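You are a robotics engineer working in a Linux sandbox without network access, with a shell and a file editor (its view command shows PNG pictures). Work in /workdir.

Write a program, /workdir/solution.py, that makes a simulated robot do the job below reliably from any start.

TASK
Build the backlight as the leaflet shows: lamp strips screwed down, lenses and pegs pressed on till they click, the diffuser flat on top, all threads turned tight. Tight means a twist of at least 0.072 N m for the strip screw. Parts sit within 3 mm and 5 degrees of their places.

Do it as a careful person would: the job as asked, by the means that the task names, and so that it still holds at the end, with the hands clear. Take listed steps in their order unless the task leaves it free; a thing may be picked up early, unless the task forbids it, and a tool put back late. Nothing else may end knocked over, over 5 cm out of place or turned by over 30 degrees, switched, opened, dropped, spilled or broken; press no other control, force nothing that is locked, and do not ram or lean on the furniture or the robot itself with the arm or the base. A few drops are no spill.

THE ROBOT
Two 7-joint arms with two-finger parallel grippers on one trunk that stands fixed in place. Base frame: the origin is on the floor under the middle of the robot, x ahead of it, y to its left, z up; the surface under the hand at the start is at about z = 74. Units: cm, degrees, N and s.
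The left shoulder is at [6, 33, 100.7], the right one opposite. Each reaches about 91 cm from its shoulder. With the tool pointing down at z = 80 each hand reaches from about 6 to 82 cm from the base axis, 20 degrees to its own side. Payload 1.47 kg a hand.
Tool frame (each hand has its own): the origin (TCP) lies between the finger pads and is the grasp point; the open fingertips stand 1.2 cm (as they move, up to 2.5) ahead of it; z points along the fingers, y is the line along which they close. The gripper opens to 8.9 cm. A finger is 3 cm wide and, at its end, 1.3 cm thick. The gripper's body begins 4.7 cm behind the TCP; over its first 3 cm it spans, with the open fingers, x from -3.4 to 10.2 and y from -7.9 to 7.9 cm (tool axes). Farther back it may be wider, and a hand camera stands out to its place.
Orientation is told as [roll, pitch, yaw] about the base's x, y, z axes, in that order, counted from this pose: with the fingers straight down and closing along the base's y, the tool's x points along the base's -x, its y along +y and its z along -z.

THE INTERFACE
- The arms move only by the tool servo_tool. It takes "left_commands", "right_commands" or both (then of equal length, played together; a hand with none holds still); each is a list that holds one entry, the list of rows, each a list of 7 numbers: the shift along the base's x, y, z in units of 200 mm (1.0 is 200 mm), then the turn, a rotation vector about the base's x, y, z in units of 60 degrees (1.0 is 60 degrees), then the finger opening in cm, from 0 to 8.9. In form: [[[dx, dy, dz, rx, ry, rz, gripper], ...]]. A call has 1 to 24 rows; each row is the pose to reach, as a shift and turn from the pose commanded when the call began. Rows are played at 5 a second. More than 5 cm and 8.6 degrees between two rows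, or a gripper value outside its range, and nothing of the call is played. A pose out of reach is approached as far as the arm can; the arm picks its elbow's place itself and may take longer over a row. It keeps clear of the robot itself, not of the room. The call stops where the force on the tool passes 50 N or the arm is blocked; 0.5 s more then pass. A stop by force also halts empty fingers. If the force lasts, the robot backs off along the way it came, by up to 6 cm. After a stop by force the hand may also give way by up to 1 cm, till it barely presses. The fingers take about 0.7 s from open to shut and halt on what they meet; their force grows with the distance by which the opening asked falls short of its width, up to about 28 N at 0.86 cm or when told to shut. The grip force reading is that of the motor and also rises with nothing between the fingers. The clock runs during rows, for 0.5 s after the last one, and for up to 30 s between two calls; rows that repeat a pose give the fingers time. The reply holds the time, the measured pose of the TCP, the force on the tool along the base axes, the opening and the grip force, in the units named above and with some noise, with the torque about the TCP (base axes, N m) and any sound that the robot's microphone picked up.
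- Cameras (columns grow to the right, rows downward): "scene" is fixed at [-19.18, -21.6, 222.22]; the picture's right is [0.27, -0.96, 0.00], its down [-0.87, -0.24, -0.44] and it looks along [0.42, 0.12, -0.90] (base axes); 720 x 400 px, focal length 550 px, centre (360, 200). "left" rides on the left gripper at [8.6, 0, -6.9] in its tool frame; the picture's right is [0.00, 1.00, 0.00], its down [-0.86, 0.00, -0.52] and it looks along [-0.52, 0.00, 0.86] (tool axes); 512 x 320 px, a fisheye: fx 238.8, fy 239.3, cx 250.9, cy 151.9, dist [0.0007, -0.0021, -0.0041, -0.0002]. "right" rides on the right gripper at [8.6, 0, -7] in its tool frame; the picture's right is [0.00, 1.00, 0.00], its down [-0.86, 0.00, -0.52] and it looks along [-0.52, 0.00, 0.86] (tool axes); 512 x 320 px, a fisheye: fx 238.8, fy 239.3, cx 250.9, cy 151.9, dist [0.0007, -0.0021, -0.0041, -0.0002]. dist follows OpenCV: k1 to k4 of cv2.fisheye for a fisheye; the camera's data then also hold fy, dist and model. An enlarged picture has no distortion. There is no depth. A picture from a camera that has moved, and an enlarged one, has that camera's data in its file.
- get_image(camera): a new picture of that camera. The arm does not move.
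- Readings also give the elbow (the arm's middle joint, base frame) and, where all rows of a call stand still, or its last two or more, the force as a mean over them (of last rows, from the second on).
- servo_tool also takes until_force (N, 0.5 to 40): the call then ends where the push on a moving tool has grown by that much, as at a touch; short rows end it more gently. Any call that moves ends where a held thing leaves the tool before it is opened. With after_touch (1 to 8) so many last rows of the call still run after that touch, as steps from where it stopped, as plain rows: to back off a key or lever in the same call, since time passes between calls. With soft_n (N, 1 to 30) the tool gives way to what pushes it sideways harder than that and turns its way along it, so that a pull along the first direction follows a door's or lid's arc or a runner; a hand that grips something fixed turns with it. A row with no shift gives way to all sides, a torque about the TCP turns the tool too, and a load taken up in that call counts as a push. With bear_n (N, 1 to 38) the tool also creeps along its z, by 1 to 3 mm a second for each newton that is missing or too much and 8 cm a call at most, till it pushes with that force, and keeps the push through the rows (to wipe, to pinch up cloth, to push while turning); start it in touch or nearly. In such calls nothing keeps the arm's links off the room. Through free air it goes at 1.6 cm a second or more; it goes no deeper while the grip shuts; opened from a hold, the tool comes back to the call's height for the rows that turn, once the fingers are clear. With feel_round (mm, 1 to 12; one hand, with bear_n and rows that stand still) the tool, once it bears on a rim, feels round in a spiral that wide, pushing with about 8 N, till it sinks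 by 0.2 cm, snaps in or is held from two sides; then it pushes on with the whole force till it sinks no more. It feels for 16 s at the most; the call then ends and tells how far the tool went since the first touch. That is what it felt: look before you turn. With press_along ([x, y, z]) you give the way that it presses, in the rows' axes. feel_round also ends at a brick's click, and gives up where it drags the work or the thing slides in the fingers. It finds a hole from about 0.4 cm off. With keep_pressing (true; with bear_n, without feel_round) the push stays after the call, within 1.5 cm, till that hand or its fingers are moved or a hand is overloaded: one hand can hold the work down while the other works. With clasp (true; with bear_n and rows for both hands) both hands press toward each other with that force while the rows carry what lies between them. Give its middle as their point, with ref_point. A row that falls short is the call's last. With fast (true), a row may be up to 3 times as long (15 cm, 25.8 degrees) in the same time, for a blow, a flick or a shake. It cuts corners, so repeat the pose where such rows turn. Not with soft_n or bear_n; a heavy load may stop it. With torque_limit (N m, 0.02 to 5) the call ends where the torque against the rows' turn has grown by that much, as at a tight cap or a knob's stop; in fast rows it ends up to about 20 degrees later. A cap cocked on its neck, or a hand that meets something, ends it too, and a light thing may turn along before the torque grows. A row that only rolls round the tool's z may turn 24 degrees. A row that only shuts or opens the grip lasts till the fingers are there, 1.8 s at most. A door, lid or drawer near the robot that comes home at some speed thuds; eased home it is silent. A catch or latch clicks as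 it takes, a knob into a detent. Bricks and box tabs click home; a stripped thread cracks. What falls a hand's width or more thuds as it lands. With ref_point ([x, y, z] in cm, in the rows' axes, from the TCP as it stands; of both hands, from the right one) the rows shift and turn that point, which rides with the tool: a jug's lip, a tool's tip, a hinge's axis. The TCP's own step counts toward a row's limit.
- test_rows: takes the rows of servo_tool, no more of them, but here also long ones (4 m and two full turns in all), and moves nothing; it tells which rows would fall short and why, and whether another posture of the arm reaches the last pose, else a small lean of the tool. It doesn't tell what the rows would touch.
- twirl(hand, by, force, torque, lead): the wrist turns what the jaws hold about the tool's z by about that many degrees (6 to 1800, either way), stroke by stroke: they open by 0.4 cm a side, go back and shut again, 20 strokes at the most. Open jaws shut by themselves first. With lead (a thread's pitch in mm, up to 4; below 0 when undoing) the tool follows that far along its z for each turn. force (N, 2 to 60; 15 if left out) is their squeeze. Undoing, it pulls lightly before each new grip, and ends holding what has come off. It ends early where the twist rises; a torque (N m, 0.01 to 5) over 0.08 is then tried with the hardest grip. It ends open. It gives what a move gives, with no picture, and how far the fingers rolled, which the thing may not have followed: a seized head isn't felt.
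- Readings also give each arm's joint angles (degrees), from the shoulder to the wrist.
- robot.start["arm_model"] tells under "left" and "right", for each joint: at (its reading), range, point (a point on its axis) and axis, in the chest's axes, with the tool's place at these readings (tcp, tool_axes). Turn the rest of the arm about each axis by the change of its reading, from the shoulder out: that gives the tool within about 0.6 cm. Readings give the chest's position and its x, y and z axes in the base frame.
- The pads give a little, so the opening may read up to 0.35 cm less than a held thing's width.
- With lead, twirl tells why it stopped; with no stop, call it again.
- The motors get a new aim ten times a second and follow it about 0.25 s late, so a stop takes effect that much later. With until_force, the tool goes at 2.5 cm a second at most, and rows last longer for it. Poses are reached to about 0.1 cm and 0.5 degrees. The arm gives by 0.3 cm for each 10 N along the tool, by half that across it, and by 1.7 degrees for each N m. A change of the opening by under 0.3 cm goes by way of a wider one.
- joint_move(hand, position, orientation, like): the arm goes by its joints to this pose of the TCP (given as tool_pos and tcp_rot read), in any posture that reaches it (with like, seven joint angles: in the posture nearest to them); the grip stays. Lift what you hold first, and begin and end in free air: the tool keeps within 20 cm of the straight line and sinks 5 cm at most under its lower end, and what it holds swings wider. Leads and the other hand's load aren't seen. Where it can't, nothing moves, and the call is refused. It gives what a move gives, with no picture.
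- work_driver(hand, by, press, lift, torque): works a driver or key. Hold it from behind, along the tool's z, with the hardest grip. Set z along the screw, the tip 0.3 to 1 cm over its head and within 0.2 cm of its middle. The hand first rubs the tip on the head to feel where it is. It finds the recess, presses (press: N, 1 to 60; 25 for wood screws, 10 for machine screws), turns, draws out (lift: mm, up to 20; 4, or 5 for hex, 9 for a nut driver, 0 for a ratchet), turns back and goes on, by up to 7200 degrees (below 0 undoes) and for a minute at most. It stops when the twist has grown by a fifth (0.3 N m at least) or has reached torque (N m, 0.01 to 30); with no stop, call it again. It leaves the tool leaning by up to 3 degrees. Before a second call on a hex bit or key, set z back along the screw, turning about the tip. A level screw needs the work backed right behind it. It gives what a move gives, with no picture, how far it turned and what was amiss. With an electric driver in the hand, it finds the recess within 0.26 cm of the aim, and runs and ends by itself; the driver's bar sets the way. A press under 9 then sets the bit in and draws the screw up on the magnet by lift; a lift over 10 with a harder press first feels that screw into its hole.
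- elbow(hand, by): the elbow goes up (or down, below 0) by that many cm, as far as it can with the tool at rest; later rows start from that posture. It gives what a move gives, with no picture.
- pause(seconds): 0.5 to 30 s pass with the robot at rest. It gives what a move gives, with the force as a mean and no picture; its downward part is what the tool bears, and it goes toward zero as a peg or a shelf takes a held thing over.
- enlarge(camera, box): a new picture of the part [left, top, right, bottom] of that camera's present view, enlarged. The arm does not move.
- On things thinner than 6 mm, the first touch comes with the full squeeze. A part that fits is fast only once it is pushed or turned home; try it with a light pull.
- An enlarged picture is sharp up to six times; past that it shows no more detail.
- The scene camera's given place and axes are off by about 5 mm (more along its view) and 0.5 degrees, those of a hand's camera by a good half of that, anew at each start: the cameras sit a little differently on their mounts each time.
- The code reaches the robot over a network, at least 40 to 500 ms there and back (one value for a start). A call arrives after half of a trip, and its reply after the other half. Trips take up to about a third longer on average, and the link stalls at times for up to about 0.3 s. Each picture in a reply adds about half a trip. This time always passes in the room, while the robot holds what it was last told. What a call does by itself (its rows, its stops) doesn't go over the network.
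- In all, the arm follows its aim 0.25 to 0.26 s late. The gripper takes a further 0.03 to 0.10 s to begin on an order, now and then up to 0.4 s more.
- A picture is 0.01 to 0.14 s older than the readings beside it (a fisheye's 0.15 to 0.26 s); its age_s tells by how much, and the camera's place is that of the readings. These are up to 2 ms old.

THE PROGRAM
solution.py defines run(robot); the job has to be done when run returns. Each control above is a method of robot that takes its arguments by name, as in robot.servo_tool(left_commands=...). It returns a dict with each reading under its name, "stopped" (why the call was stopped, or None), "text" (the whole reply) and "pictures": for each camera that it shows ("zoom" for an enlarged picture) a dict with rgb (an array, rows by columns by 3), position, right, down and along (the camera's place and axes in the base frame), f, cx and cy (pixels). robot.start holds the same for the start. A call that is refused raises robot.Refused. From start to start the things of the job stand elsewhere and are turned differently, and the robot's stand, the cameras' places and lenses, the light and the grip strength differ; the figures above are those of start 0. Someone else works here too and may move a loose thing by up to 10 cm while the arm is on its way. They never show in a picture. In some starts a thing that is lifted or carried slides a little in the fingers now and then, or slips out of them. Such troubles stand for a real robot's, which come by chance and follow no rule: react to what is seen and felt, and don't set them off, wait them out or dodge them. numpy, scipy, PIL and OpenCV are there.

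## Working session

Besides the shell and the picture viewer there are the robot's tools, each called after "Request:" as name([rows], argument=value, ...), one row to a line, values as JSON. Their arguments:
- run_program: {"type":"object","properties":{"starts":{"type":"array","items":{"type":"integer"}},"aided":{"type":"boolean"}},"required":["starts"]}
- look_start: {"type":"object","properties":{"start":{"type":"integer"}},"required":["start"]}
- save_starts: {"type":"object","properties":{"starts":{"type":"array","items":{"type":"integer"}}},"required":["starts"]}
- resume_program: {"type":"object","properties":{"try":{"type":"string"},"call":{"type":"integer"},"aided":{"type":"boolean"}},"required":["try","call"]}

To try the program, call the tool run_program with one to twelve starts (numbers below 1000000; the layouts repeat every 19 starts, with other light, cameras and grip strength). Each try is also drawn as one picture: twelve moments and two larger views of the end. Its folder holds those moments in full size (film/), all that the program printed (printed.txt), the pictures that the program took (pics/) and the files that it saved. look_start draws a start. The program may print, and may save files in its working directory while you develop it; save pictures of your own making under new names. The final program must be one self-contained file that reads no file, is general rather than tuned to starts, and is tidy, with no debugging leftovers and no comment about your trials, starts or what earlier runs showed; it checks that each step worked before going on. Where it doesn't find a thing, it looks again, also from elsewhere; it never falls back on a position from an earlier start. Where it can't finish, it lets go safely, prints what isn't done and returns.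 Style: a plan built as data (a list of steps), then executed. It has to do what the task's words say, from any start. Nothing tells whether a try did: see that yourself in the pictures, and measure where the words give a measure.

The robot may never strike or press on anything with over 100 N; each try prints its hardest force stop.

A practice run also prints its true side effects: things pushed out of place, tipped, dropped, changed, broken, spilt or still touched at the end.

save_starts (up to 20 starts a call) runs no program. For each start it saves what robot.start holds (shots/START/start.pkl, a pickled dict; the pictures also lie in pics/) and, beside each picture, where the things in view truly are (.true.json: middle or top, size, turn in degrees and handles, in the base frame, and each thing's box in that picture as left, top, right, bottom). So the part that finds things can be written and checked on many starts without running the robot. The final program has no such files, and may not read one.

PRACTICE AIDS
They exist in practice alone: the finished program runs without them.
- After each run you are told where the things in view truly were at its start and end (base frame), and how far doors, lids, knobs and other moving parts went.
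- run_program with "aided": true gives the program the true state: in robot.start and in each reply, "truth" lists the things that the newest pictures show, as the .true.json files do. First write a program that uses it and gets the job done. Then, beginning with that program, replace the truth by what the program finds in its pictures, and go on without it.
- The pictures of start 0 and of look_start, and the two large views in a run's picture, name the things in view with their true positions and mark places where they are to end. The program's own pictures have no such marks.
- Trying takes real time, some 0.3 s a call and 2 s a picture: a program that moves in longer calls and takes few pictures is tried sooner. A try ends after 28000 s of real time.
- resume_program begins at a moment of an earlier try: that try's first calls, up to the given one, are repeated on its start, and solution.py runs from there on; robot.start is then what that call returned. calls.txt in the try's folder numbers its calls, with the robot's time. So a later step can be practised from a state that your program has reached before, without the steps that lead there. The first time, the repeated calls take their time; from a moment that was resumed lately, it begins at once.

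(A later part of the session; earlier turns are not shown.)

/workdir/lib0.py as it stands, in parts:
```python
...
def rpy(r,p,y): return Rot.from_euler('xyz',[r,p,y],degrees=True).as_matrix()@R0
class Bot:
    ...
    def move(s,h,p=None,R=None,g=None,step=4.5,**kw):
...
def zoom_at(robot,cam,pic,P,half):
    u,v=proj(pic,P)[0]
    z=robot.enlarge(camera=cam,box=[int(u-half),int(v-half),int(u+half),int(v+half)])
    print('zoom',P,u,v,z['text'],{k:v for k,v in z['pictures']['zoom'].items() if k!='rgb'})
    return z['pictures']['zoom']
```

```bash
cd /workdir; cat > mont.py <<'EOF'
import sys,cv2,numpy as np,os
def mont(files,out,cols=3,size=512,rot=False):
    ims=[]
    for f in files:
        im=cv2.imread(f) if isinstance(f,str) else f
        if rot: im=np.ascontiguousarray(im[::-1,::-1])
        s=size/max(im.shape[:2]); im=cv2.resize(im,None,fx=s,fy=s,interpolation=cv2.INTER_AREA if s<1 else cv2.INTER_CUBIC)
        if isinstance(f,str): cv2.putText(im,os.path.basename(f)[:-4],(3,14),0,0.5,(0,255,255),1)
        ims.append(im)
    H=max(i.shape[0] for i in ims); W=max(i.shape[1] for i in ims)
    rows=-(-len(ims)//cols); M=np.zeros((rows*H,cols*W,3),np.uint8)
    for k,i in enumerate(ims): M[k//cols*H:k//cols*H+i.shape[0],k%cols*W:k%cols*W+i.shape[1]]=i
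    cv2.imwrite(out,M)
if __name__=='__main__':
    a=sys.argv[1:]; rot=False
    if a[0]=='-r': rot=True; a=a[1:]
    mont(a[3:],a[0],int(a[1]),int(a[2]),rot)
EOF
ls runs/003_start4/pics/*.png | tr '\n' ' '; cd runs/003_start4/pics; python3 /workdir/mont.py -r /workdir/tmp/a.png 4 400 $(ls *zoom.png | head -8); python3 /workdir/mont.py /workdir/tmp/b.png 3 450 $(ls *zoom.png | tail -5)
```

```text
runs/003_start4/pics/000_left.png runs/003_start4/pics/000_right.png runs/003_start4/pics/000_scene.png runs/003_start4/pics/002_right.png runs/003_start4/pics/003_zoom.png runs/003_start4/pics/004_zoom.png runs/003_start4/pics/005_zoom.png runs/003_start4/pics/006_zoom.png runs/003_start4/pics/007_zoom.png runs/003_start4/pics/009_zoom.png runs/003_start4/pics/010_zoom.png runs/003_start4/pics/011_zoom.png runs/003_start4/pics/013_right.png runs/003_start4/pics/014_zoom.png runs/003_start4/pics/016_zoom.png runs/003_start4/pics/017_zoom.png runs/003_start4/pics/018_zoom.png runs/003_start4/pics/019_zoom.png 
```

View /workdir/tmp/a.png

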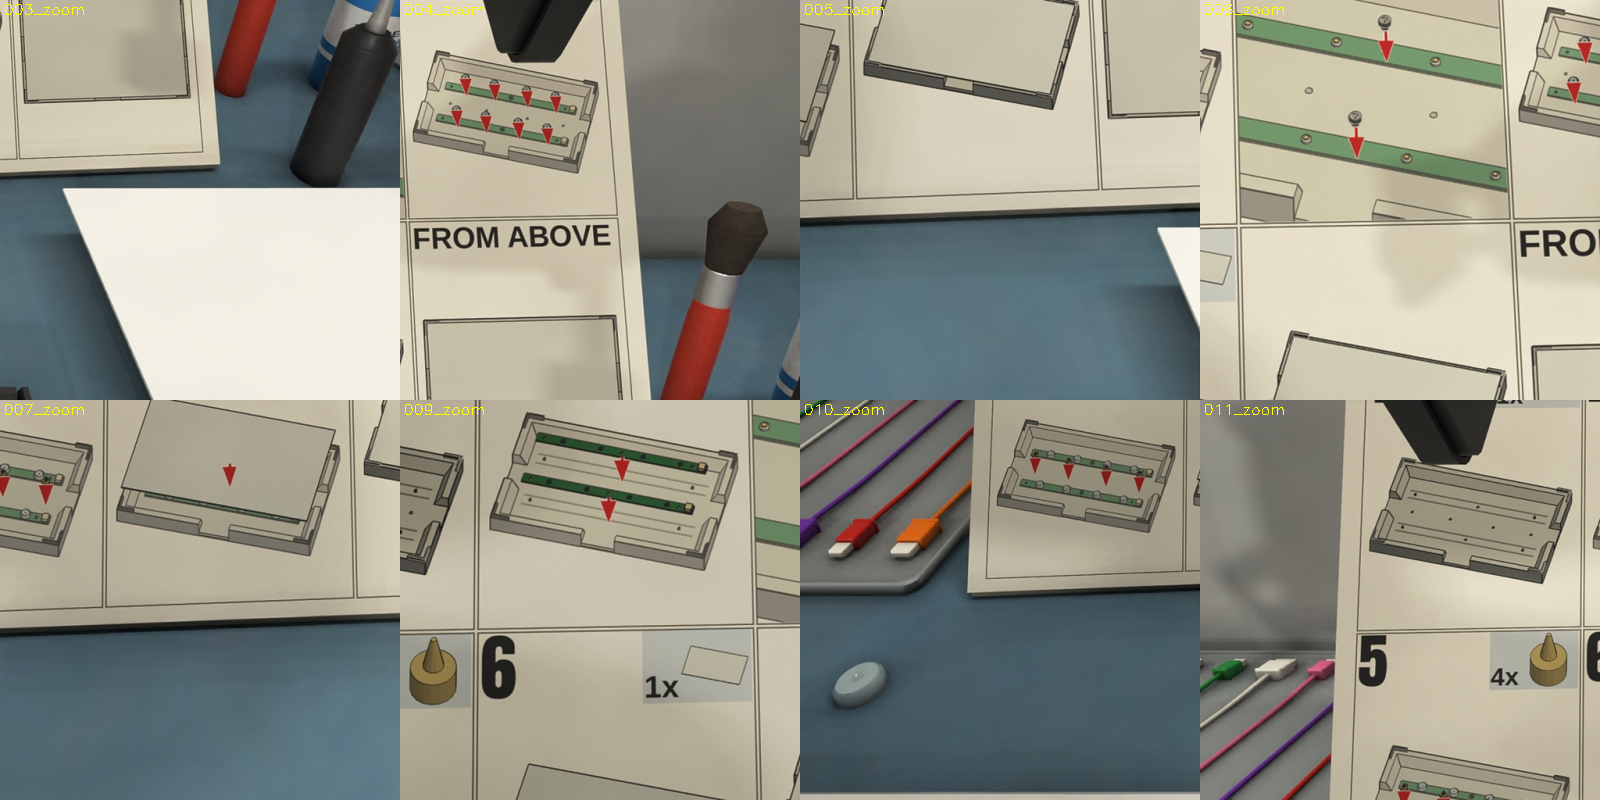

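View /workdir/tmp/b.png

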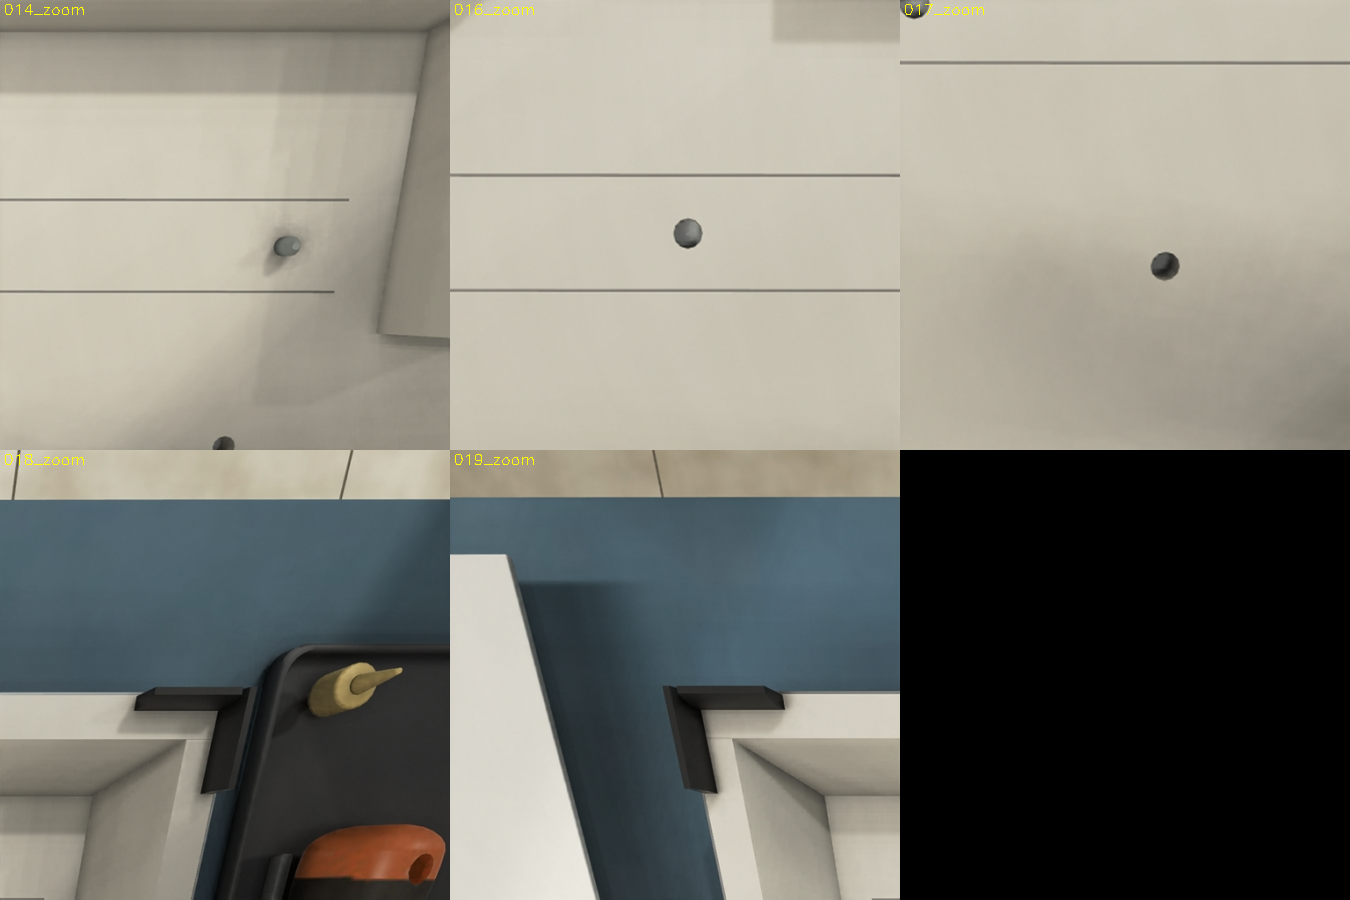

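```bash
cd /workdir; python3 - <<'EOF'
s=open('lib0.py').read()
s=s.replace("    z=robot.enlarge(camera=cam,box","    u=np.clip(u,half,512-half); v=np.clip(v,half,320-half)\n    z=robot.enlarge(camera=cam,box")
s=s.replace(",{k:v for k,v in z['pictures']['zoom'].items() if k!='rgb'})",")")
open('lib0.py','w').write(s)
EOF
cat lib0.py > solution.py; cat >> solution.py <<'EOF'
def run(robot):
    b=Bot(robot)
    r=b.move('right',[38,-25,100],rpy(0,0,0))
    r=b.move('left',[55,27,86],rpy(0,0,0))
    pic=robot.get_image(camera='left')['pictures']['left']
    for P in ([57,34,76],[47,34,76],[43.6,25,75],[54,25,75],[54,18,75],[60,15.4,76],[64.7,24.6,75]):
        zoom_at(robot,'left',pic,P,40)
    r=b.move('left',[44,20,88],rpy(0,10,0))
    pic=robot.get_image(camera='left')['pictures']['left']
    zoom_at(robot,'left',pic,[40,18,76],80)
    zoom_at(robot,'left',pic,[35,34,76],50)
    r=b.move('left',[44,20,100],rpy(0,10,0))
    r=b.move('left',[44,45,100],rpy(0,10,0))
    r=b.move('right',[38,-12,88],rpy(0,-20,-90))
    pic=robot.get_image(camera='right')['pictures']['right']
    zoom_at(robot,'right',pic,[45,-30,76],90)
    r=b.move('right',[38,-12,95],rpy(0,-20,-90))
    r=b.move('right',[44,-6,88],rpy(0,-30,70))
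    pic=robot.get_image(camera='right')['pictures']['right']
    zoom_at(robot,'right',pic,[40,18,76],50)
    zoom_at(robot,'right',pic,[53,18,76],40)
    zoom_at(robot,'right',pic,[38.3,6,74.5],20)
    for t in r['truth']: print(t)
EOF
```

```text
(no output)
```

Request:
run_program(starts=[4], aided=true)

```text
start 4: the program ran to its end; ended at 29 s after 25 calls; force stops 0; side effects: none; picture: runs/004_start4/film.png
truly, at the start (base frame, cm): backlight pan middle [42.3, -6.0, 76.0], turned -90.0 degrees; diffuser plate middle [45.0, -39.0, 77.1], turned -180.0 degrees; lamp strip middle [44.8, 35.7, 76.1], turned 0.0 degrees; lamp strip middle [44.8, 32.3, 76.1], turned 0.0 degrees; lamp lens middle [57.6, 30.3, 74.8], turned 156.0 degrees; lamp lens middle [27.9, 3.4, 74.4], turned 29.0 degrees; lamp lens middle [43.6, 23.0, 74.8], turned 2.0 degrees; lamp lens middle [35.8, 27.7, 74.8], turned 19.0 degrees; lamp lens middle [59.5, 5.4, 74.4], turned -29.0 degrees; lamp lens middle [43.8, 27.1, 74.8], turned 162.0 degrees; lamp lens middle [40.3, 23.5, 74.8], turned 90.0 degrees; lamp lens middle [41.2, 40.8, 74.4], turned -108.0 degrees; support peg middle [60.0, 15.4, 76.2], turned -9.0 degrees; support peg middle [62.8, 29.3, 75.4], turned 51.0 degrees; support peg middle [30.4, 16.8, 75.8], turned 127.0 degrees; support peg middle [56.9, 9.4, 75.4], turned 91.0 degrees
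truly, at the end (base frame, cm): backlight pan middle [42.3, -6.0, 76.0], turned -90.0 degrees; diffuser plate middle [45.0, -39.0, 77.1], turned -180.0 degrees; lamp strip middle [44.8, 35.7, 76.1], turned 0.0 degrees; lamp strip middle [44.8, 32.3, 76.1], turned 0.0 degrees; strip screw middle [59.2, 12.2, 74.5], turned -1.0 degrees; strip screw middle [64.7, 24.6, 75.3], turned -156.0 degrees; lamp lens middle [57.6, 30.3, 74.8], turned 156.0 degrees; lamp lens middle [27.9, 3.4, 74.4], turned 29.0 degrees; lamp lens middle [43.6, 23.0, 74.8], turned 2.0 degrees; lamp lens middle [35.8, 27.7, 74.8], turned 19.0 degrees; lamp lens middle [59.5, 5.4, 74.4], turned -29.0 degrees; lamp lens middle [43.8, 27.1, 74.8], turned 162.0 degrees; lamp lens middle [40.3, 23.5, 74.8], turned 90.0 degrees; lamp lens middle [41.2, 40.8, 74.4], turned -108.0 degrees; support peg middle [60.0, 15.4, 76.2], turned -9.0 degrees; support peg middle [62.8, 29.3, 75.4], turned 51.0 degrees
om [45, -30, 76] 302.519358791374 193.6650516060622 2.26 times; it has an f, cx and cy of its own
zoom [40, 18, 76] 330.1230279094836 175.16958608405074 4.29 times; it has an f, cx and cy of its own
zoom [53, 18, 76] 249.89190300864684 186.64182616734126 6.13 times; it has an f, cx and cy of its own
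zoom [38.3, 6, 74.5] 336.9462491616329 120.29496137175434 8.00 times; it has an f, cx and cy of its own
{'name': 'backlight pan', 'centre': [42.3, -6.0, 76.0], 'size': [36.1, 22.6, 4.0], 'yaw': -90.0, 'tilt': 0, 'foot_top_z': [74.0, 78.0]}
{'name': 'diffuser plate', 'centre': [45.0, -39.0, 77.1], 'size': [34.9, 21.4, 0.2], 'yaw': -180.0, 'tilt': 0, 'foot_top_z': [77.0, 77.2]}
{'name': 'lamp strip', 'centre': [44.8, 35.7, 76.1], 'size': [29.0, 1.8, 1.0], 'yaw': 0.0, 'tilt': 0, 'foot_top_z': [75.6, 76.6]}
{'name': 'lamp strip', 'centre': [44.8, 32.3, 76.1], 'size': [29.0, 1.8, 1.0], 'yaw': 0.0, 'tilt': 0, 'foot_top_z': [75.6, 76.6]}
{'name': 'strip screw', 'centre': [59.2, 12.2, 74.5], 'size': [0.9, 0.9, 1.1], 'yaw': -1.0, 'tilt': 0, 'foot_top_z': [74.0, 75.1]}
{'name': 'strip screw', 'centre': [64.7, 24.6, 75.3], 'size': [0.9, 0.9, 1.1], 'yaw': -156.0, 'tilt': 0, 'foot_top_z': [74.8, 75.9]}
{'name': 'lamp lens', 'centre': [57.6, 30.3, 74.8], 'size': [1.8, 1.8, 0.9], 'yaw': 156.0, 'tilt': 0, 'foot_top_z': [74.4, 75.3]}
{'name': 'lamp lens', 'centre': [27.9, 3.4, 74.4], 'size': [1.8, 1.8, 0.9], 'yaw': 29.0, 'tilt': 0, 'foot_top_z': [74.0, 74.9]}
{'name': 'lamp lens', 'centre': [43.6, 23.0, 74.8], 'size': [1.8, 1.8, 0.9], 'yaw': 2.0, 'tilt': 0, 'foot_top_z': [74.4, 75.3]}
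{'name': 'lamp lens', 'centre': [35.8, 27.7, 74.8], 'size': [1.8, 1.8, 0.9], 'yaw': 19.0, 'tilt': 0, 'foot_top_z': [74.4, 75.3]}
{'name': 'lamp lens', 'centre': [59.5, 5.4, 74.4], 'size': [1.8, 1.8, 0.9], 'yaw': -29.0, 'tilt': 0, 'foot_top_z': [74.0, 74.9]}
{'name': 'lamp lens', 'centre': [43.8, 27.1, 74.8], 'size': [1.8, 1.8, 0.9], 'yaw': 162.0, 'tilt': 0, 'foot_top_z': [74.4, 75.3]}
{'name': 'lamp lens', 'centre': [40.3, 23.5, 74.8], 'size': [1.8, 1.8, 0.9], 'yaw': 90.0, 'tilt': 0, 'foot_top_z': [74.4, 75.3]}
{'name': 'lamp lens', 'centre': [41.2, 40.8, 74.4], 'size': [1.8, 1.8, 0.9], 'yaw': -108.0, 'tilt': 0, 'foot_top_z': [74.0, 74.9]}
{'name': 'support peg', 'centre': [60.0, 15.4, 76.2], 'size': [1.3, 1.3, 2.8], 'yaw': -9.0, 'tilt': 0, 'foot_top_z': [74.8, 77.6]}
{'name': 'support peg', 'centre': [62.8, 29.3, 75.4], 'size': [1.3, 1.3, 2.8], 'yaw': 51.0, 'tilt': 0, 'foot_top_z': [74.0, 76.8]}
```

```bash
cd /workdir; cd runs/004_start4/pics; ls *.png | tr '\n' ' '; python3 /workdir/mont.py /workdir/tmp/a.png 3 480 $(ls *zoom.png | head -9); python3 /workdir/mont.py /workdir/tmp/b.png 3 480 $(ls *zoom.png | tail -4) $(ls *right.png | tail -2)
```

```text
000_left.png 000_right.png 000_scene.png 003_left.png 004_zoom.png 005_zoom.png 007_zoom.png 008_zoom.png 009_zoom.png 010_zoom.png 011_zoom.png 013_left.png 014_zoom.png 016_zoom.png 021_right.png 022_zoom.png 026_right.png 027_zoom.png 028_zoom.png 029_zoom.png 
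```

View /workdir/tmp/a.png

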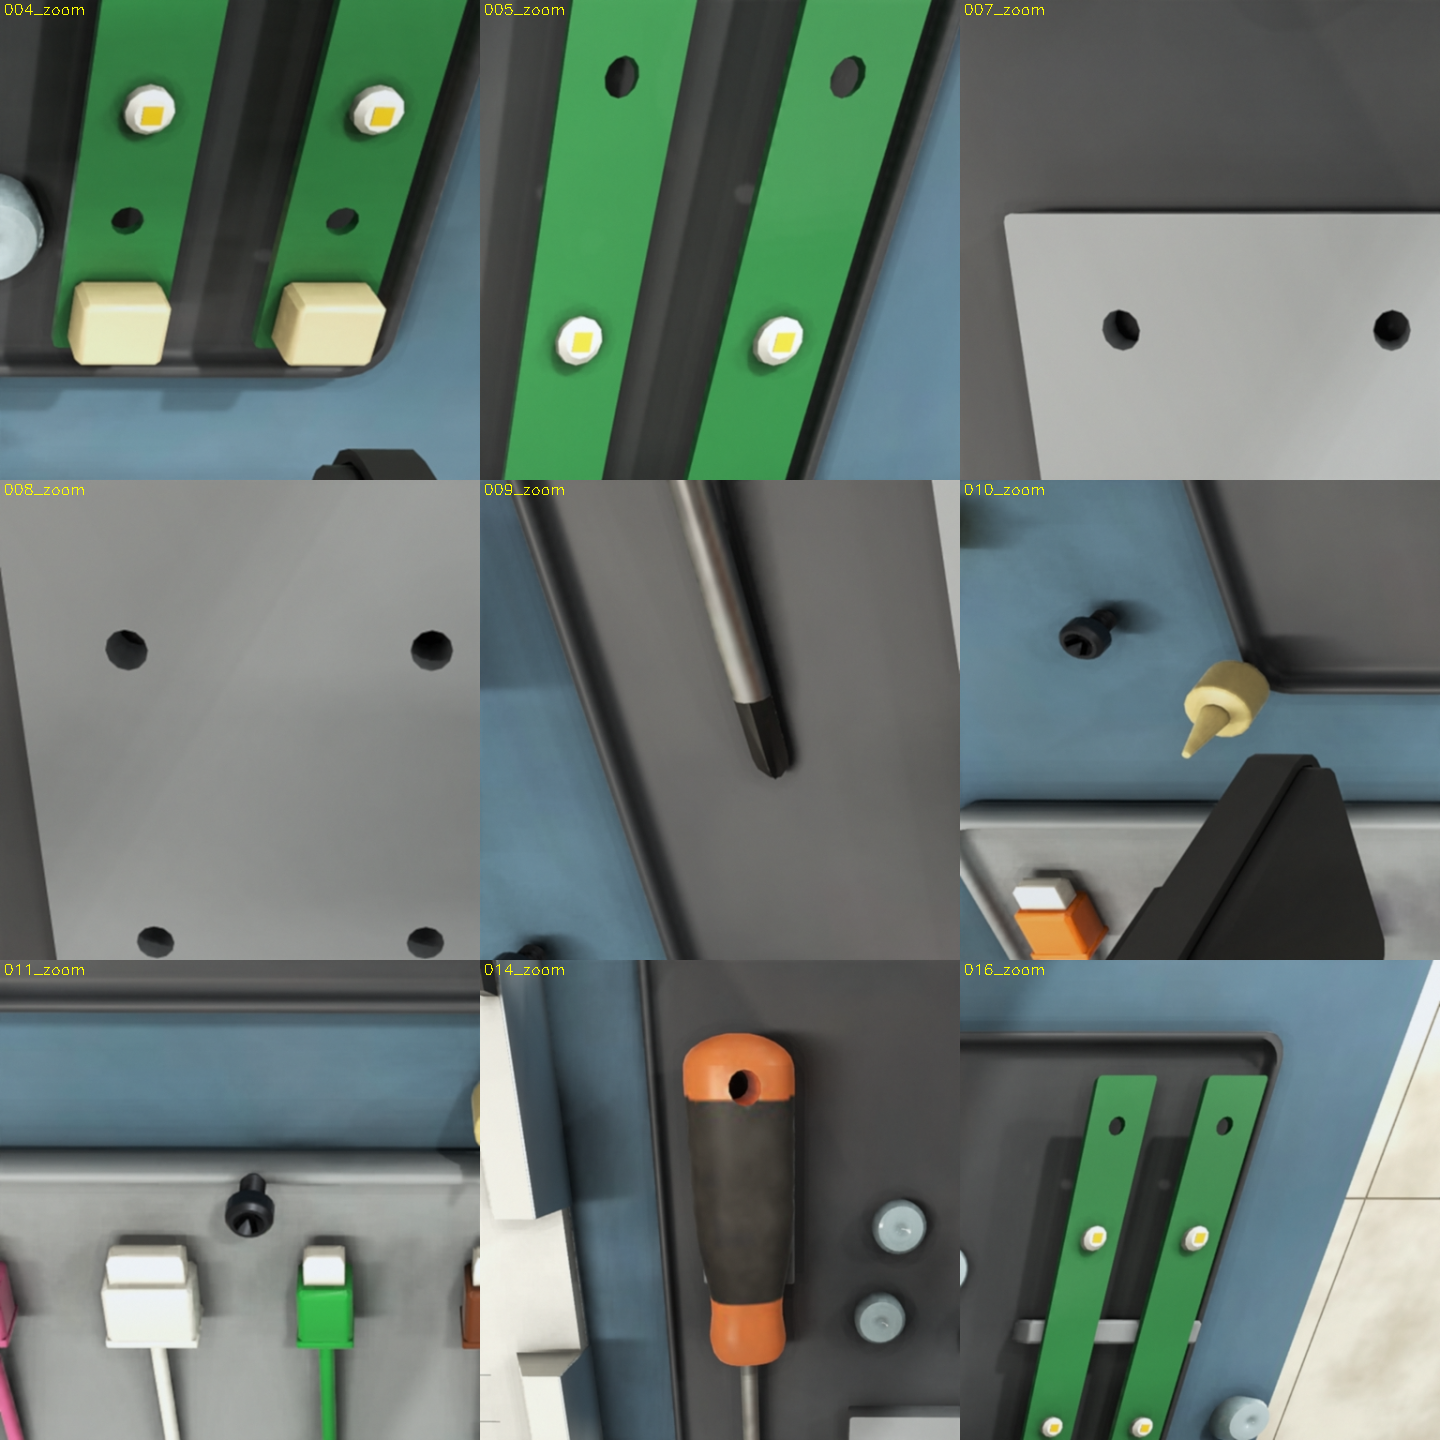

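View /workdir/tmp/b.png

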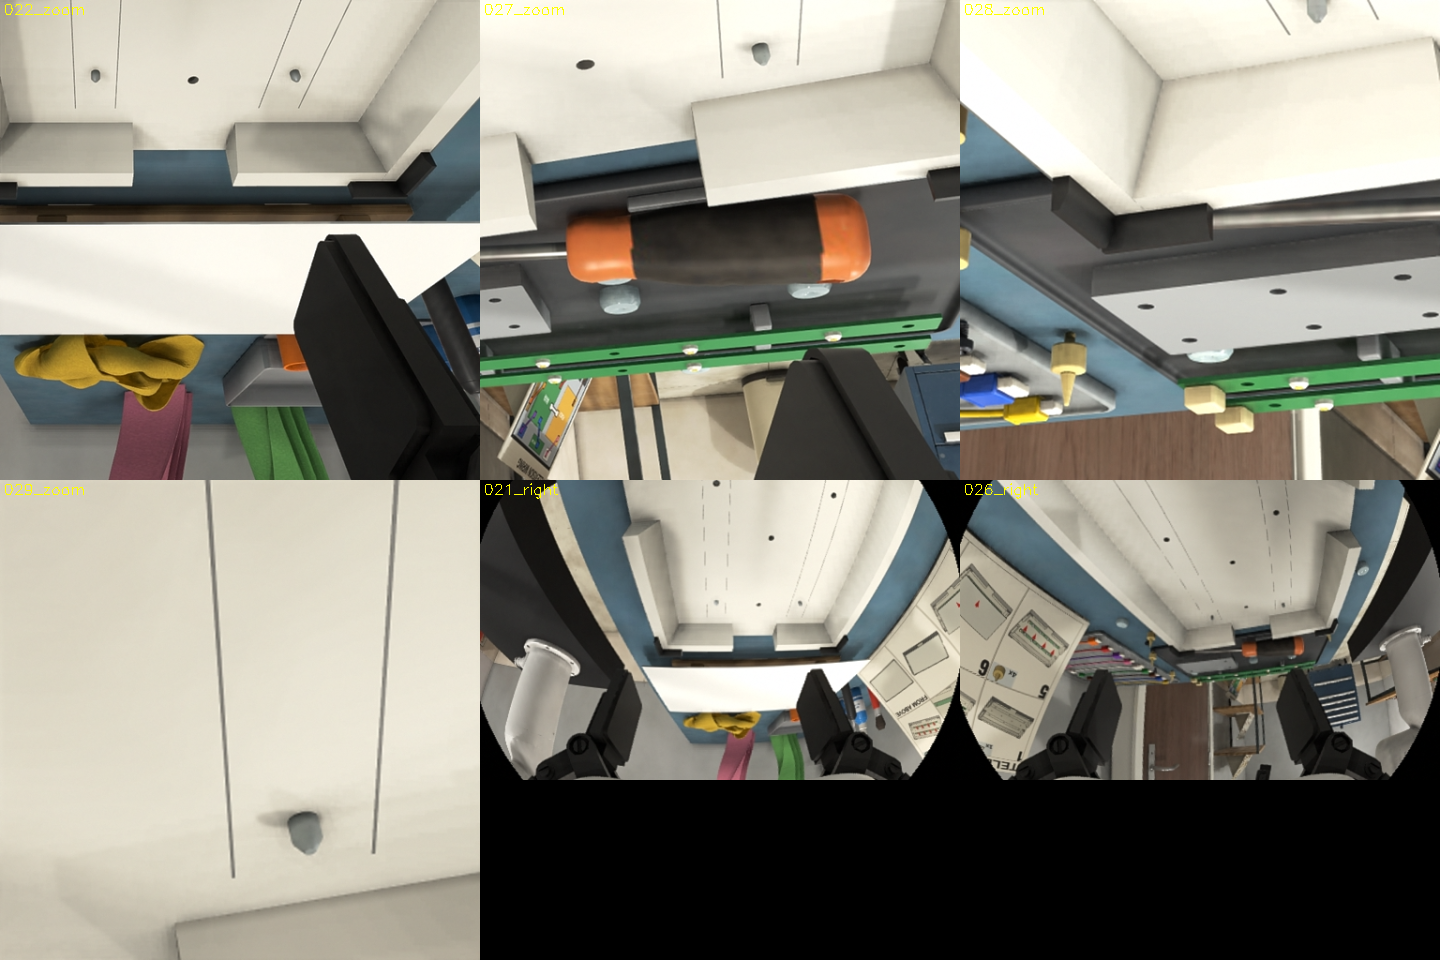

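```bash
cd /workdir; cat > lib0.py <<'EOF'
import numpy as np, cv2, pickle
from scipy.spatial.transform import Rotation as Rot
R0=np.diag([-1.,1.,-1.])
def rpy(r,p,y): return Rot.from_euler('xyz',[r,p,y],degrees=True).as_matrix()@R0
def proj(pic,P):
    P=np.atleast_2d(P)-pic['position']
    x,y,z=P@pic['right'],P@pic['down'],P@pic['along']
    if pic.get('model')=='fisheye':
        r=np.hypot(x,y)+1e-9; t=np.arctan2(r,z); k=pic['dist']
        td=t*(1+k[0]*t**2+k[1]*t**4+k[2]*t**6+k[3]*t**8)
        return np.c_[pic['cx']+pic['f']*td*x/r,pic['cy']+pic['fy']*td*y/r]
    return np.c_[pic['cx']+pic['f']*x/z,pic['cy']+pic['f']*y/z]
class Bot:
    def __init__(s,robot):
        s.r=robot; s.last=robot.start; s.g={h:8.9 for h in('left','right')}; s.log=[]
        s.mount={}
        for h in s.g:
            pic=robot.start['pictures'][h]; p,R=s.pose(h)
            s.mount[h]=dict(pic,**{k:R.T@pic[k] for k in('right','down','along')},position=R.T@(pic['position']-p))
    def pose(s,h): return np.array(s.last[h+'_tool_pos']),rpy(*s.last[h+'_tcp_rot'])
    def move(s,h,p=None,R=None,g=None,step=4.5,hold=2,**kw):
        p0,Ra=s.pose(h)
        p=p0 if p is None else np.array(p,float); R=Ra if R is None else R
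        g=s.g[h] if g is None else g
        d=p-p0; rv=Rot.from_matrix(R@Ra.T).as_rotvec(degrees=True)
        n=int(max(1,np.ceil(np.linalg.norm(d)/step),np.ceil(np.linalg.norm(rv)/8.3)))
        k=0
        while k<n:
            m=min(22,n-k)
            rows=[[*(d*(i+1)/n/20),*(rv*(i+1)/n/60),g] for i in range(m)]
            k+=m
            if k==n: rows+=[rows[-1]]*hold
            s.last=s.r.servo_tool(**{h+'_commands':[[[float(v) for v in r] for r in rows]]},**kw)
        s.g[h]=g
        return s.last
    def zoom(s,h,P,half,tag=''):
        p,R=s.pose(h)
        u,v=proj(s.mount[h],R.T@(np.array(P)-p))[0]
        u=np.clip(u,half,512-half); v=np.clip(v,half,320-half)
        z=s.r.enlarge(camera=h,box=[int(u-half),int(v-half),int(u+half),int(v+half)])
        pic=z['pictures']['zoom']
        s.log.append(dict(h=h,tag=tag,pic=pic,read={k:v for k,v in s.last.items() if k not in('pictures','text','truth')},zk={k:v for k,v in z.items() if k!='pictures'}))
        return pic
    def look(s,h,P,dist,yaw,pitch,roll=0):
        R=rpy(0,0,yaw)@R0@rpy(roll,pitch,0)
        m=s.mount[h]
        d=R@(m['along']-0.1*m['down']); d/=np.linalg.norm(d)
        return s.move(h,np.array(P)-d*dist-R@m['position'],R)
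    def save(s,n='log.pkl'): pickle.dump(s.log,open(n,'wb'))
def err(b,h,p,R):
    q,Q=b.pose(h); return np.round(q-p,2),np.round(Rot.from_matrix(Q@R.T).as_rotvec(degrees=True),2)
EOF
cat lib0.py > solution.py; cat >> solution.py <<'EOF'
def run(robot):
    b=Bot(robot)
    C=np.array([42.3,-6,74.6])
    for h,yaws in (('right',(0,45,90,45,0,-45,-90,-135)),('left',(0,-45,-90,-135,-45,30))):
        for i,y in enumerate(yaws):
            r=b.look(h,C,[24,20,28][i%3],y,[0,25,10][i%3],[0,15,-15,0][i%4]); print(h,y,r['stopped'],r[h+'_joint angles'])
            b.zoom(h,C,75,'cal')
        R=rpy(0,0,-40)
        for p in ([42,-6,85],[42,-6,80],[42.1,-6,80],[42.1,-6.05,80],[45,-6,80]):
            for k in range(3):
                b.move(h,p,R,hold=1); print(p,*err(b,h,p,R),b.last['time'])
        b.move(h,[42,-6,80],rpy(0,0,0))
        for g in (4,2,0.9,0):
            b.move(h,g=g,hold=4); p,R=b.pose(h); print(g,b.last[h+'_opening'],b.last[h+'_grip_force'])
            b.zoom(h,p+R@[0,0,2.5],45,'tips')
        b.move(h,[42,-6,100],g=8.9)
        b.move(h,[35,-45 if h=='right' else 45,100])
    b.save()
EOF
```

```text
(no output)
```

Request:
run_program(starts=[4])

```text
start 4: the program ran to its end; ended at 129 s after 80 calls; force stops 0; side effects: none; picture: runs/005_start4/film.png
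truly, at the start (base frame, cm): backlight pan middle [42.3, -6.0, 76.0], turned -90.0 degrees; diffuser plate middle [45.0, -39.0, 77.1], turned -180.0 degrees; lamp strip middle [44.8, 35.7, 76.1], turned 0.0 degrees; lamp strip middle [44.8, 32.3, 76.1], turned 0.0 degrees; lamp lens middle [57.6, 30.3, 74.8], turned 156.0 degrees; lamp lens middle [27.9, 3.4, 74.4], turned 29.0 degrees; lamp lens middle [43.6, 23.0, 74.8], turned 2.0 degrees; lamp lens middle [35.8, 27.7, 74.8], turned 19.0 degrees; lamp lens middle [59.5, 5.4, 74.4], turned -29.0 degrees; lamp lens middle [43.8, 27.1, 74.8], turned 162.0 degrees; lamp lens middle [40.3, 23.5, 74.8], turned 90.0 degrees; lamp lens middle [41.2, 40.8, 74.4], turned -108.0 degrees; support peg middle [60.0, 15.4, 76.2], turned -9.0 degrees; support peg middle [62.8, 29.3, 75.4], turned 51.0 degrees; support peg middle [30.4, 16.8, 75.8], turned 127.0 degrees; support peg middle [56.9, 9.4, 75.4], turned 91.0 degrees
truly, at the end (base frame, cm): backlight pan middle [42.3, -6.0, 76.0], turned -90.0 degrees; diffuser plate middle [45.0, -39.0, 77.1], turned -180.0 degrees; lamp strip middle [44.8, 35.7, 76.1], turned 0.0 degrees; lamp strip middle [44.8, 32.3, 76.1], turned 0.0 degrees; lamp lens middle [57.6, 30.3, 74.8], turned 156.0 degrees; lamp lens middle [27.9, 3.4, 74.4], turned 29.0 degrees; lamp lens middle [43.6, 23.0, 74.8], turned 2.0 degrees; lamp lens middle [35.8, 27.7, 74.8], turned 19.0 degrees; lamp lens middle [59.5, 5.4, 74.4], turned -29.0 degrees; lamp lens middle [43.8, 27.1, 74.8], turned 162.0 degrees; lamp lens middle [40.3, 23.5, 74.8], turned 90.0 degrees; lamp lens middle [41.2, 40.8, 74.4], turned -108.0 degrees; support peg middle [60.0, 15.4, 76.2], turned -9.0 degrees; support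 peg middle [62.8, 29.3, 75.4], turned 51.0 degrees; support peg middle [30.4, 16.8, 75.8], turned 127.0 degrees; support peg middle [56.9, 9.4, 75.4], turned 91.0 degrees
None [-43.8, 69.2, 102.5, 125.4, -66.2, 87.7, -141.7]
right 0 None [-26.6, 70.7, 84.0, 93.6, -48.4, 94.0, -115.7]
right -45 None [-69.7, 62.0, 109.4, 141.8, -56.3, 61.0, -60.2]
right -90 None [-27.2, 48.1, 76.7, 102.3, -35.9, 79.2, -30.1]
right -135 None [-82.6, 20.9, 105.7, 156.2, -57.8, 11.6, 30.1]
[42, -6, 85] [-0.09  0.16  0.05] [ 0.14  0.01 -0.  ] 29.1
[42, -6, 85] [-0.02 -0.08 -0.06] [ 0.14  0.01 -0.1 ] 30.4
[42, -6, 85] [ 0.    0.09 -0.01] [-0.29  0.12 -0.  ] 31.7
[42, -6, 80] [0.04 0.13 0.02] [ 0.23 -0.19  0.  ] 33.3
[42, -6, 80] [-0.04 -0.05  0.03] [-0.22  0.05 -0.1 ] 34.6
[42, -6, 80] [-0.01 -0.05 -0.1 ] [ 0.08 -0.06  0.3 ] 36.0
[42.1, -6, 80] [ 0.01 -0.08  0.07] [ 0.08 -0.06 -0.2 ] 37.3
[42.1, -6, 80] [ 0.08 -0.06 -0.05] [0.  0.  0.4] 38.6
[42.1, -6, 80] [-0.04  0.02  0.05] [ 0.   0.  -0.2] 39.9
[42.1, -6.05, 80] [0.05 0.01 0.04] [ 0.   0.  -0.2] 41.4
[42.1, -6.05, 80] [-0.04  0.02 -0.08] [0.  0.  0.3] 42.9
[42.1, -6.05, 80] [-0.04  0.05  0.04] [ 0.   0.  -0.2] 44.1
[45, -6, 80] [ 0.09 -0.11 -0.16] [ 0.   0.  -0.2] 45.4
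[45, -6, 80] [0.   0.04 0.06] [ 0.08 -0.06  0.4 ] 46.9
[45, -6, 80] [-0.08 -0.01  0.05] [ 0.   0.  -0.1] 48.2
4 3.96 0.1
2 1.98 0.1
0.9 0.94 0.2
0 0.0 22.2
left 0 None [-76.7, -100.0, 60.6, 110.1, 89.3, 120.5, 175.5]
left -45 None [-100.3, -92.0, 67.7, 47.7, 83.8, 125.1, 156.3]
left -90 None [-102.1, -83.9, 68.3, 64.8, 86.0, 128.7, 100.0]
left -135 None [-79.3, -97.6, 64.6, 102.1, 92.2, 116.3, 45.9]
left -45 None [-105.0, -88.5, 73.5, 52.0, 88.2, 126.4, 154.1]
left 30 None [-104.8, -87.1, 71.7, 53.8, 90.5, 128.6, 175.3]
[42, -6, 85] [0.06 0.06 0.05] [-0.01  0.14 -0.1 ] 88.7
[42, -6, 85] [ 0.02 -0.04 -0.07] [ 0.05  0.22 -0.1 ] 90.0
[42, -6, 85] [-0.08  0.03  0.04] [-0.19 -0.23 -0.1 ] 91.4
[42, -6, 80] [-0.01  0.08  0.14] [ 0.29 -0.12  0.3 ] 92.9
[42, -6, 80] [-0.01 -0.08 -0.11] [-0.22  0.05 -0.  ] 94.2
[42, -6, 80] [-0.01 -0.08  0.01] [ 0.29 -0.12 -0.  ] 95.5
[42.1, -6, 80] [ 0.03 -0.02  0.  ] [-0.22  0.05 -0.  ] 96.8
[42.1, -6, 80] [0.07 0.11 0.02] [-0.22  0.05 -0.  ] 98.2
[42.1, -6, 80] [-0.06 -0.09  0.02] [ 0.29 -0.12 -0.  ] 99.5
[42.1, -6.05, 80] [-0.03  0.1   0.01] [ 0.29 -0.12 -0.  ] 100.9
[42.1, -6.05, 80] [ 0.04 -0.05 -0.09] [-0.22  0.05 -0.  ] 102.2
[42.1, -6.05, 80] [0.01 0.06 0.05] [-0.22  0.05 -0.  ] 103.5
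[45, -6, 80] [ 0.04  0.03 -0.02] [-0.01  0.14 -0.3 ] 104.8
[45, -6, 80] [-0.02 -0.05 -0.03] [0.28 0.03 0.2 ] 106.1
[45, -6, 80] [-0.03 -0.06 -0.03] [0.28 0.03 0.2 ] 107.4
4 4.04 0.0
2 2.04 0.1
0.9 0.9 0.1
0 0.0 23.0
```

```bash
cd /workdir; cd runs/005_start4; ls; cat printed.txt; cd pics; python3 /workdir/mont.py /workdir/tmp/a.png 6 260 $(ls *zoom.png)
```

```text
calls.txt
film
film.png
log.pkl
pics
printed.txt
solution.py
right 0 None [29.1, -0.3, 8.6, 130.7, 0.0, 49.6, -142.4]
right 45 None [-2.4, 45.8, 45.8, 85.3, -17.7, 87.4, -175.5]
right 90 None [-37.5, 62.9, 109.7, 130.2, -71.0, 97.8, -175.6]
right 45 None [-43.8, 69.2, 102.5, 125.4, -66.2, 87.7, -141.7]
right 0 None [-26.6, 70.7, 84.0, 93.6, -48.4, 94.0, -115.7]
right -45 None [-69.7, 62.0, 109.4, 141.8, -56.3, 61.0, -60.2]
right -90 None [-27.2, 48.1, 76.7, 102.3, -35.9, 79.2, -30.1]
right -135 None [-82.6, 20.9, 105.7, 156.2, -57.8, 11.6, 30.1]
[42, -6, 85] [-0.09  0.16  0.05] [ 0.14  0.01 -0.  ] 29.1
[42, -6, 85] [-0.02 -0.08 -0.06] [ 0.14  0.01 -0.1 ] 30.4
[42, -6, 85] [ 0.    0.09 -0.01] [-0.29  0.12 -0.  ] 31.7
[42, -6, 80] [0.04 0.13 0.02] [ 0.23 -0.19  0.  ] 33.3
[42, -6, 80] [-0.04 -0.05  0.03] [-0.22  0.05 -0.1 ] 34.6
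[42, -6, 80] [-0.01 -0.05 -0.1 ] [ 0.08 -0.06  0.3 ] 36.0
[42.1, -6, 80] [ 0.01 -0.08  0.07] [ 0.08 -0.06 -0.2 ] 37.3
[42.1, -6, 80] [ 0.08 -0.06 -0.05] [0.  0.  0.4] 38.6
[42.1, -6, 80] [-0.04  0.02  0.05] [ 0.   0.  -0.2] 39.9
[42.1, -6.05, 80] [0.05 0.01 0.04] [ 0.   0.  -0.2] 41.4
[42.1, -6.05, 80] [-0.04  0.02 -0.08] [0.  0.  0.3] 42.9
[42.1, -6.05, 80] [-0.04  0.05  0.04] [ 0.   0.  -0.2] 44.1
[45, -6, 80] [ 0.09 -0.11 -0.16] [ 0.   0.  -0.2] 45.4
[45, -6, 80] [0.   0.04 0.06] [ 0.08 -0.06  0.4 ] 46.9
[45, -6, 80] [-0.08 -0.01  0.05] [ 0.   0.  -0.1] 48.2
4 3.96 0.1
2 1.98 0.1
0.9 0.94 0.2
0 0.0 22.2
left 0 None [-76.7, -100.0, 60.6, 110.1, 89.3, 120.5, 175.5]
left -45 None [-100.3, -92.0, 67.7, 47.7, 83.8, 125.1, 156.3]
left -90 None [-102.1, -83.9, 68.3, 64.8, 86.0, 128.7, 100.0]
left -135 None [-79.3, -97.6, 64.6, 102.1, 92.2, 116.3, 45.9]
left -45 None [-105.0, -88.5, 73.5, 52.0, 88.2, 126.4, 154.1]
left 30 None [-104.8, -87.1, 71.7, 53.8, 90.5, 128.6, 175.3]
[42, -6, 85] [0.06 0.06 0.05] [-0.01  0.14 -0.1 ] 88.7
[42, -6, 85] [ 0.02 -0.04 -0.07] [ 0.05  0.22 -0.1 ] 90.0
[42, -6, 85] [-0.08  0.03  0.04] [-0.19 -0.23 -0.1 ] 91.4
[42, -6, 80] [-0.01  0.08  0.14] [ 0.29 -0.12  0.3 ] 92.9
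[42, -6, 80] [-0.01 -0.08 -0.11] [-0.22  0.05 -0.  ] 94.2
[42, -6, 80] [-0.01 -0.08  0.01] [ 0.29 -0.12 -0.  ] 95.5
[42.1, -6, 80] [ 0.03 -0.02  0.  ] [-0.22  0.05 -0.  ] 96.8
[42.1, -6, 80] [0.07 0.11 0.02] [-0.22  0.05 -0.  ] 98.2
[42.1, -6, 80] [-0.06 -0.09  0.02] [ 0.29 -0.12 -0.  ] 99.5
[42.1, -6.05, 80] [-0.03  0.1   0.01] [ 0.29 -0.12 -0.  ] 100.9
[42.1, -6.05, 80] [ 0.04 -0.05 -0.09] [-0.22  0.05 -0.  ] 102.2
[42.1, -6.05, 80] [0.01 0.06 0.05] [-0.22  0.05 -0.  ] 103.5
[45, -6, 80] [ 0.04  0.03 -0.02] [-0.01  0.14 -0.3 ] 104.8
[45, -6, 80] [-0.02 -0.05 -0.03] [0.28 0.03 0.2 ] 106.1
[45, -6, 80] [-0.03 -0.06 -0.03] [0.28 0.03 0.2 ] 107.4
4 4.04 0.0
2 2.04 0.1
0.9 0.9 0.1
0 0.0 23.0
```

View /workdir/tmp/a.png

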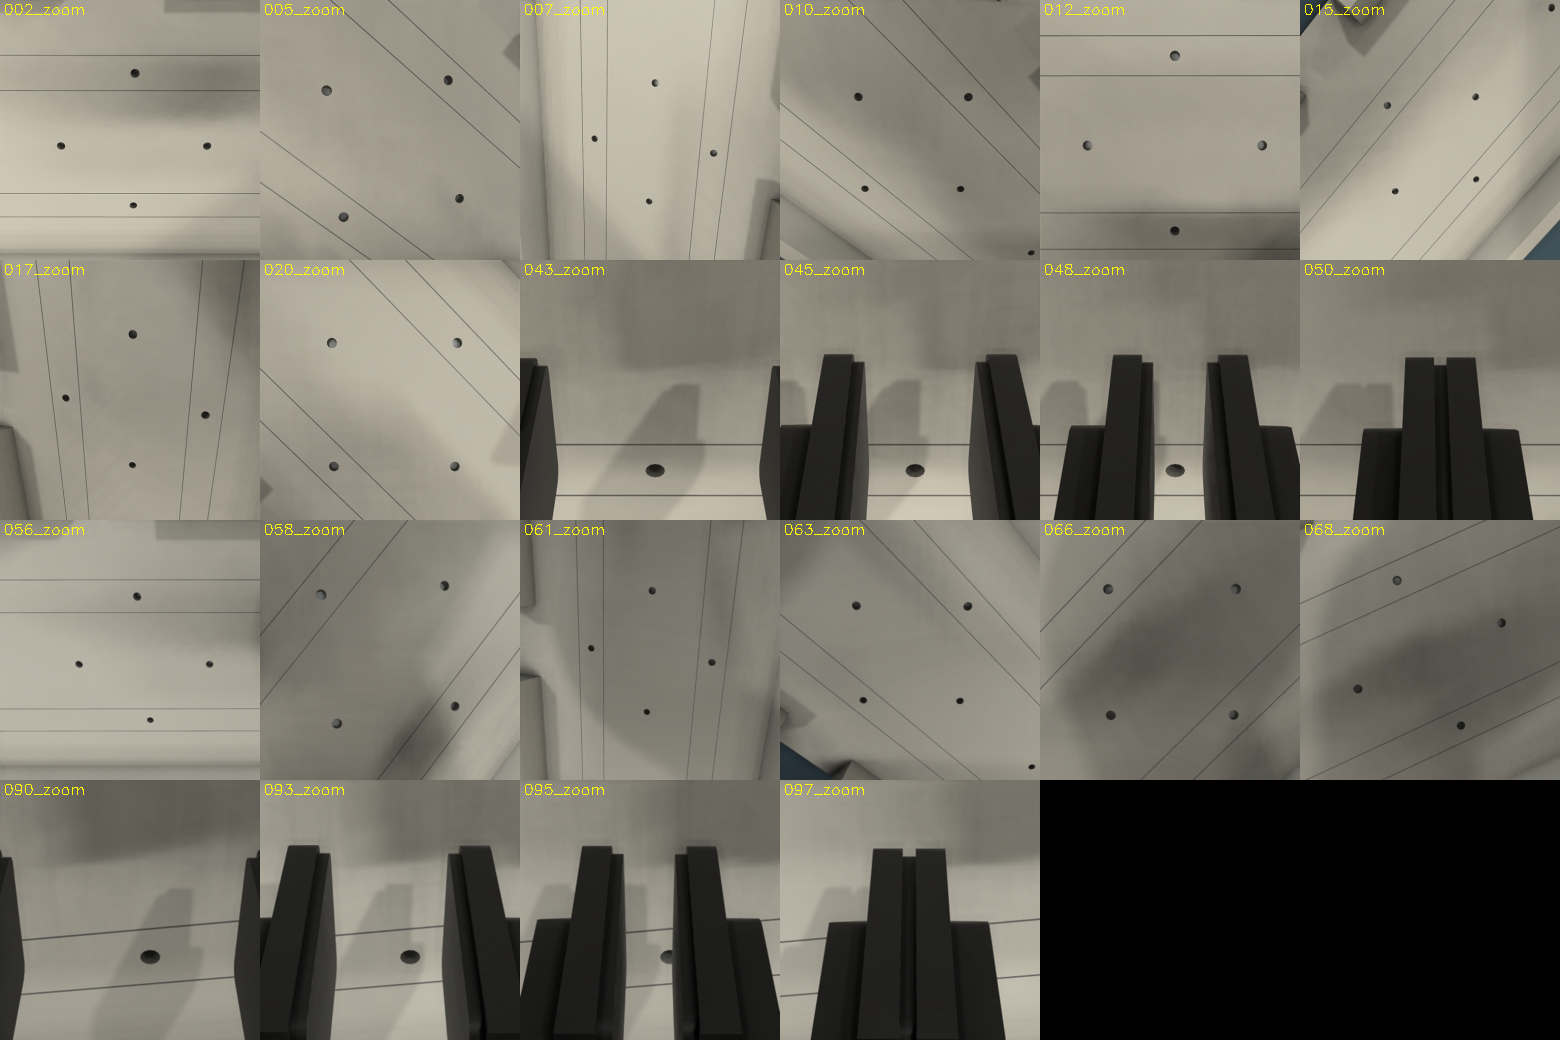

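```bash
cd /workdir; cat > ba0.py <<'EOF'
import pickle,numpy as np,cv2
from lib0 import *
from scipy.optimize import least_squares
L=pickle.load(open('runs/005_start4/log.pkl','rb'))
print(L[0]['zk'].keys())
def ortho(pic,c,z,half,res):
    n=int(2*half/res); g=(np.arange(n)-(n-1)/2)*res
    X,Y=np.meshgrid(c[0]+g,c[1]+g,indexing='ij')
    uv=proj(pic,np.c_[X.ravel(),Y.ravel(),np.full(n*n,z)]).astype(np.float32).reshape(n,n,2)
    return cv2.remap(pic['rgb'],uv[...,0],uv[...,1],cv2.INTER_CUBIC),X,Y
P0=np.array([[38.3,-6,74.6],[46.3,-6,74.6],[42.3,-2,74.6],[42.3,-10,74.6]])
def hole(pic,P):
    im,X,Y=ortho(pic,P,P[2],0.8,0.01); g=im.mean(2)
    bg=np.median(g); m=(g<bg*0.8).astype(np.uint8)
    m=cv2.morphologyEx(m,cv2.MORPH_OPEN,np.ones((9,9)))
    cs,_=cv2.findContours(m,cv2.RETR_EXTERNAL,cv2.CHAIN_APPROX_NONE)
    c=max(cs,key=cv2.contourArea); (u,v),r=cv2.minEnclosingCircle(c)
    # edge refine
    a=np.linspace(0,2*np.pi,48,endpoint=False); rr=np.arange(r-8,r+8,0.5)
    pr=cv2.remap(g.astype(np.float32),(u+np.outer(np.cos(a),rr)).astype(np.float32),(v+np.outer(np.sin(a),rr)).astype(np.float32),cv2.INTER_LINEAR)
    d=np.maximum(np.gradient(pr,axis=1),0)**3; re=(d*rr).sum(1)/d.sum(1)
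    s=np.linalg.lstsq(np.c_[np.cos(a),np.sin(a),np.ones(48)],re,rcond=None)[0]
    u+=s[0]; v+=s[1]
    return proj(pic,[X[0,0]+v*0.01,Y[0,0]+u*0.01,P[2]])[0],s[2]*0.02
for h in('right','left'):
    obs=[]
    for l in L:
        if l['h']==h and l['tag']=='cal':
            o=[hole(l['pic'],P) for P in P0]
            obs.append((l['pic'],np.array([a for a,_ in o])))
            p=np.array(l['read'][h+'_tool_pos']); R=rpy(*l['read'][h+'_tcp_rot']); pic=l['pic']
            C=np.c_[pic['right'],pic['down'],pic['along']]
            print(np.round([d for _,d in o],3),(C.T@(p-pic['position'])).round(2),Rot.from_matrix(R.T@C).as_rotvec(degrees=True).round(2))
    def res(x):
        out=[]
        for pic,uv in obs:
            C=np.c_[pic['right'],pic['down'],pic['along']]; C2=C@Rot.from_rotvec(x[3:6],degrees=True).as_matrix()
            q=dict(pic,position=pic['position']+C@x[:3],right=C2[:,0],down=C2[:,1],along=C2[:,2])
            out.append(((proj(q,x[6:].reshape(4,3))-uv)/pic['f']*24).ravel())
        return np.concatenate(out)
    s=least_squares(res,np.r_[np.zeros(6),P0.ravel()])
    print(h,s.x[:6].round(3),'\n',s.x[6:].reshape(4,3).round(3),s.fun.std())
    print(np.sqrt(np.diag(np.linalg.inv(s.jac.T@s.jac)))[:9]*s.fun.std())
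    print(s.fun.reshape(-1,8).round(3))
EOF
python3 ba0.py
```

```text
dict_keys(['stopped', 'text', '3.10 times; it has an f, cx and cy of its own'])Traceback (most recent call last):
  File "/workdir/ba0.py", line 29, in <module>
    o=[hole(l['pic'],P) for P in P0]
       ~~~~^^^^^^^^^^^^
  File "/workdir/ba0.py", line 17, in hole
    c=max(cs,key=cv2.contourArea); (u,v),r=cv2.minEnclosingCircle(c)
ValueError: max() iterable argument is empty
```

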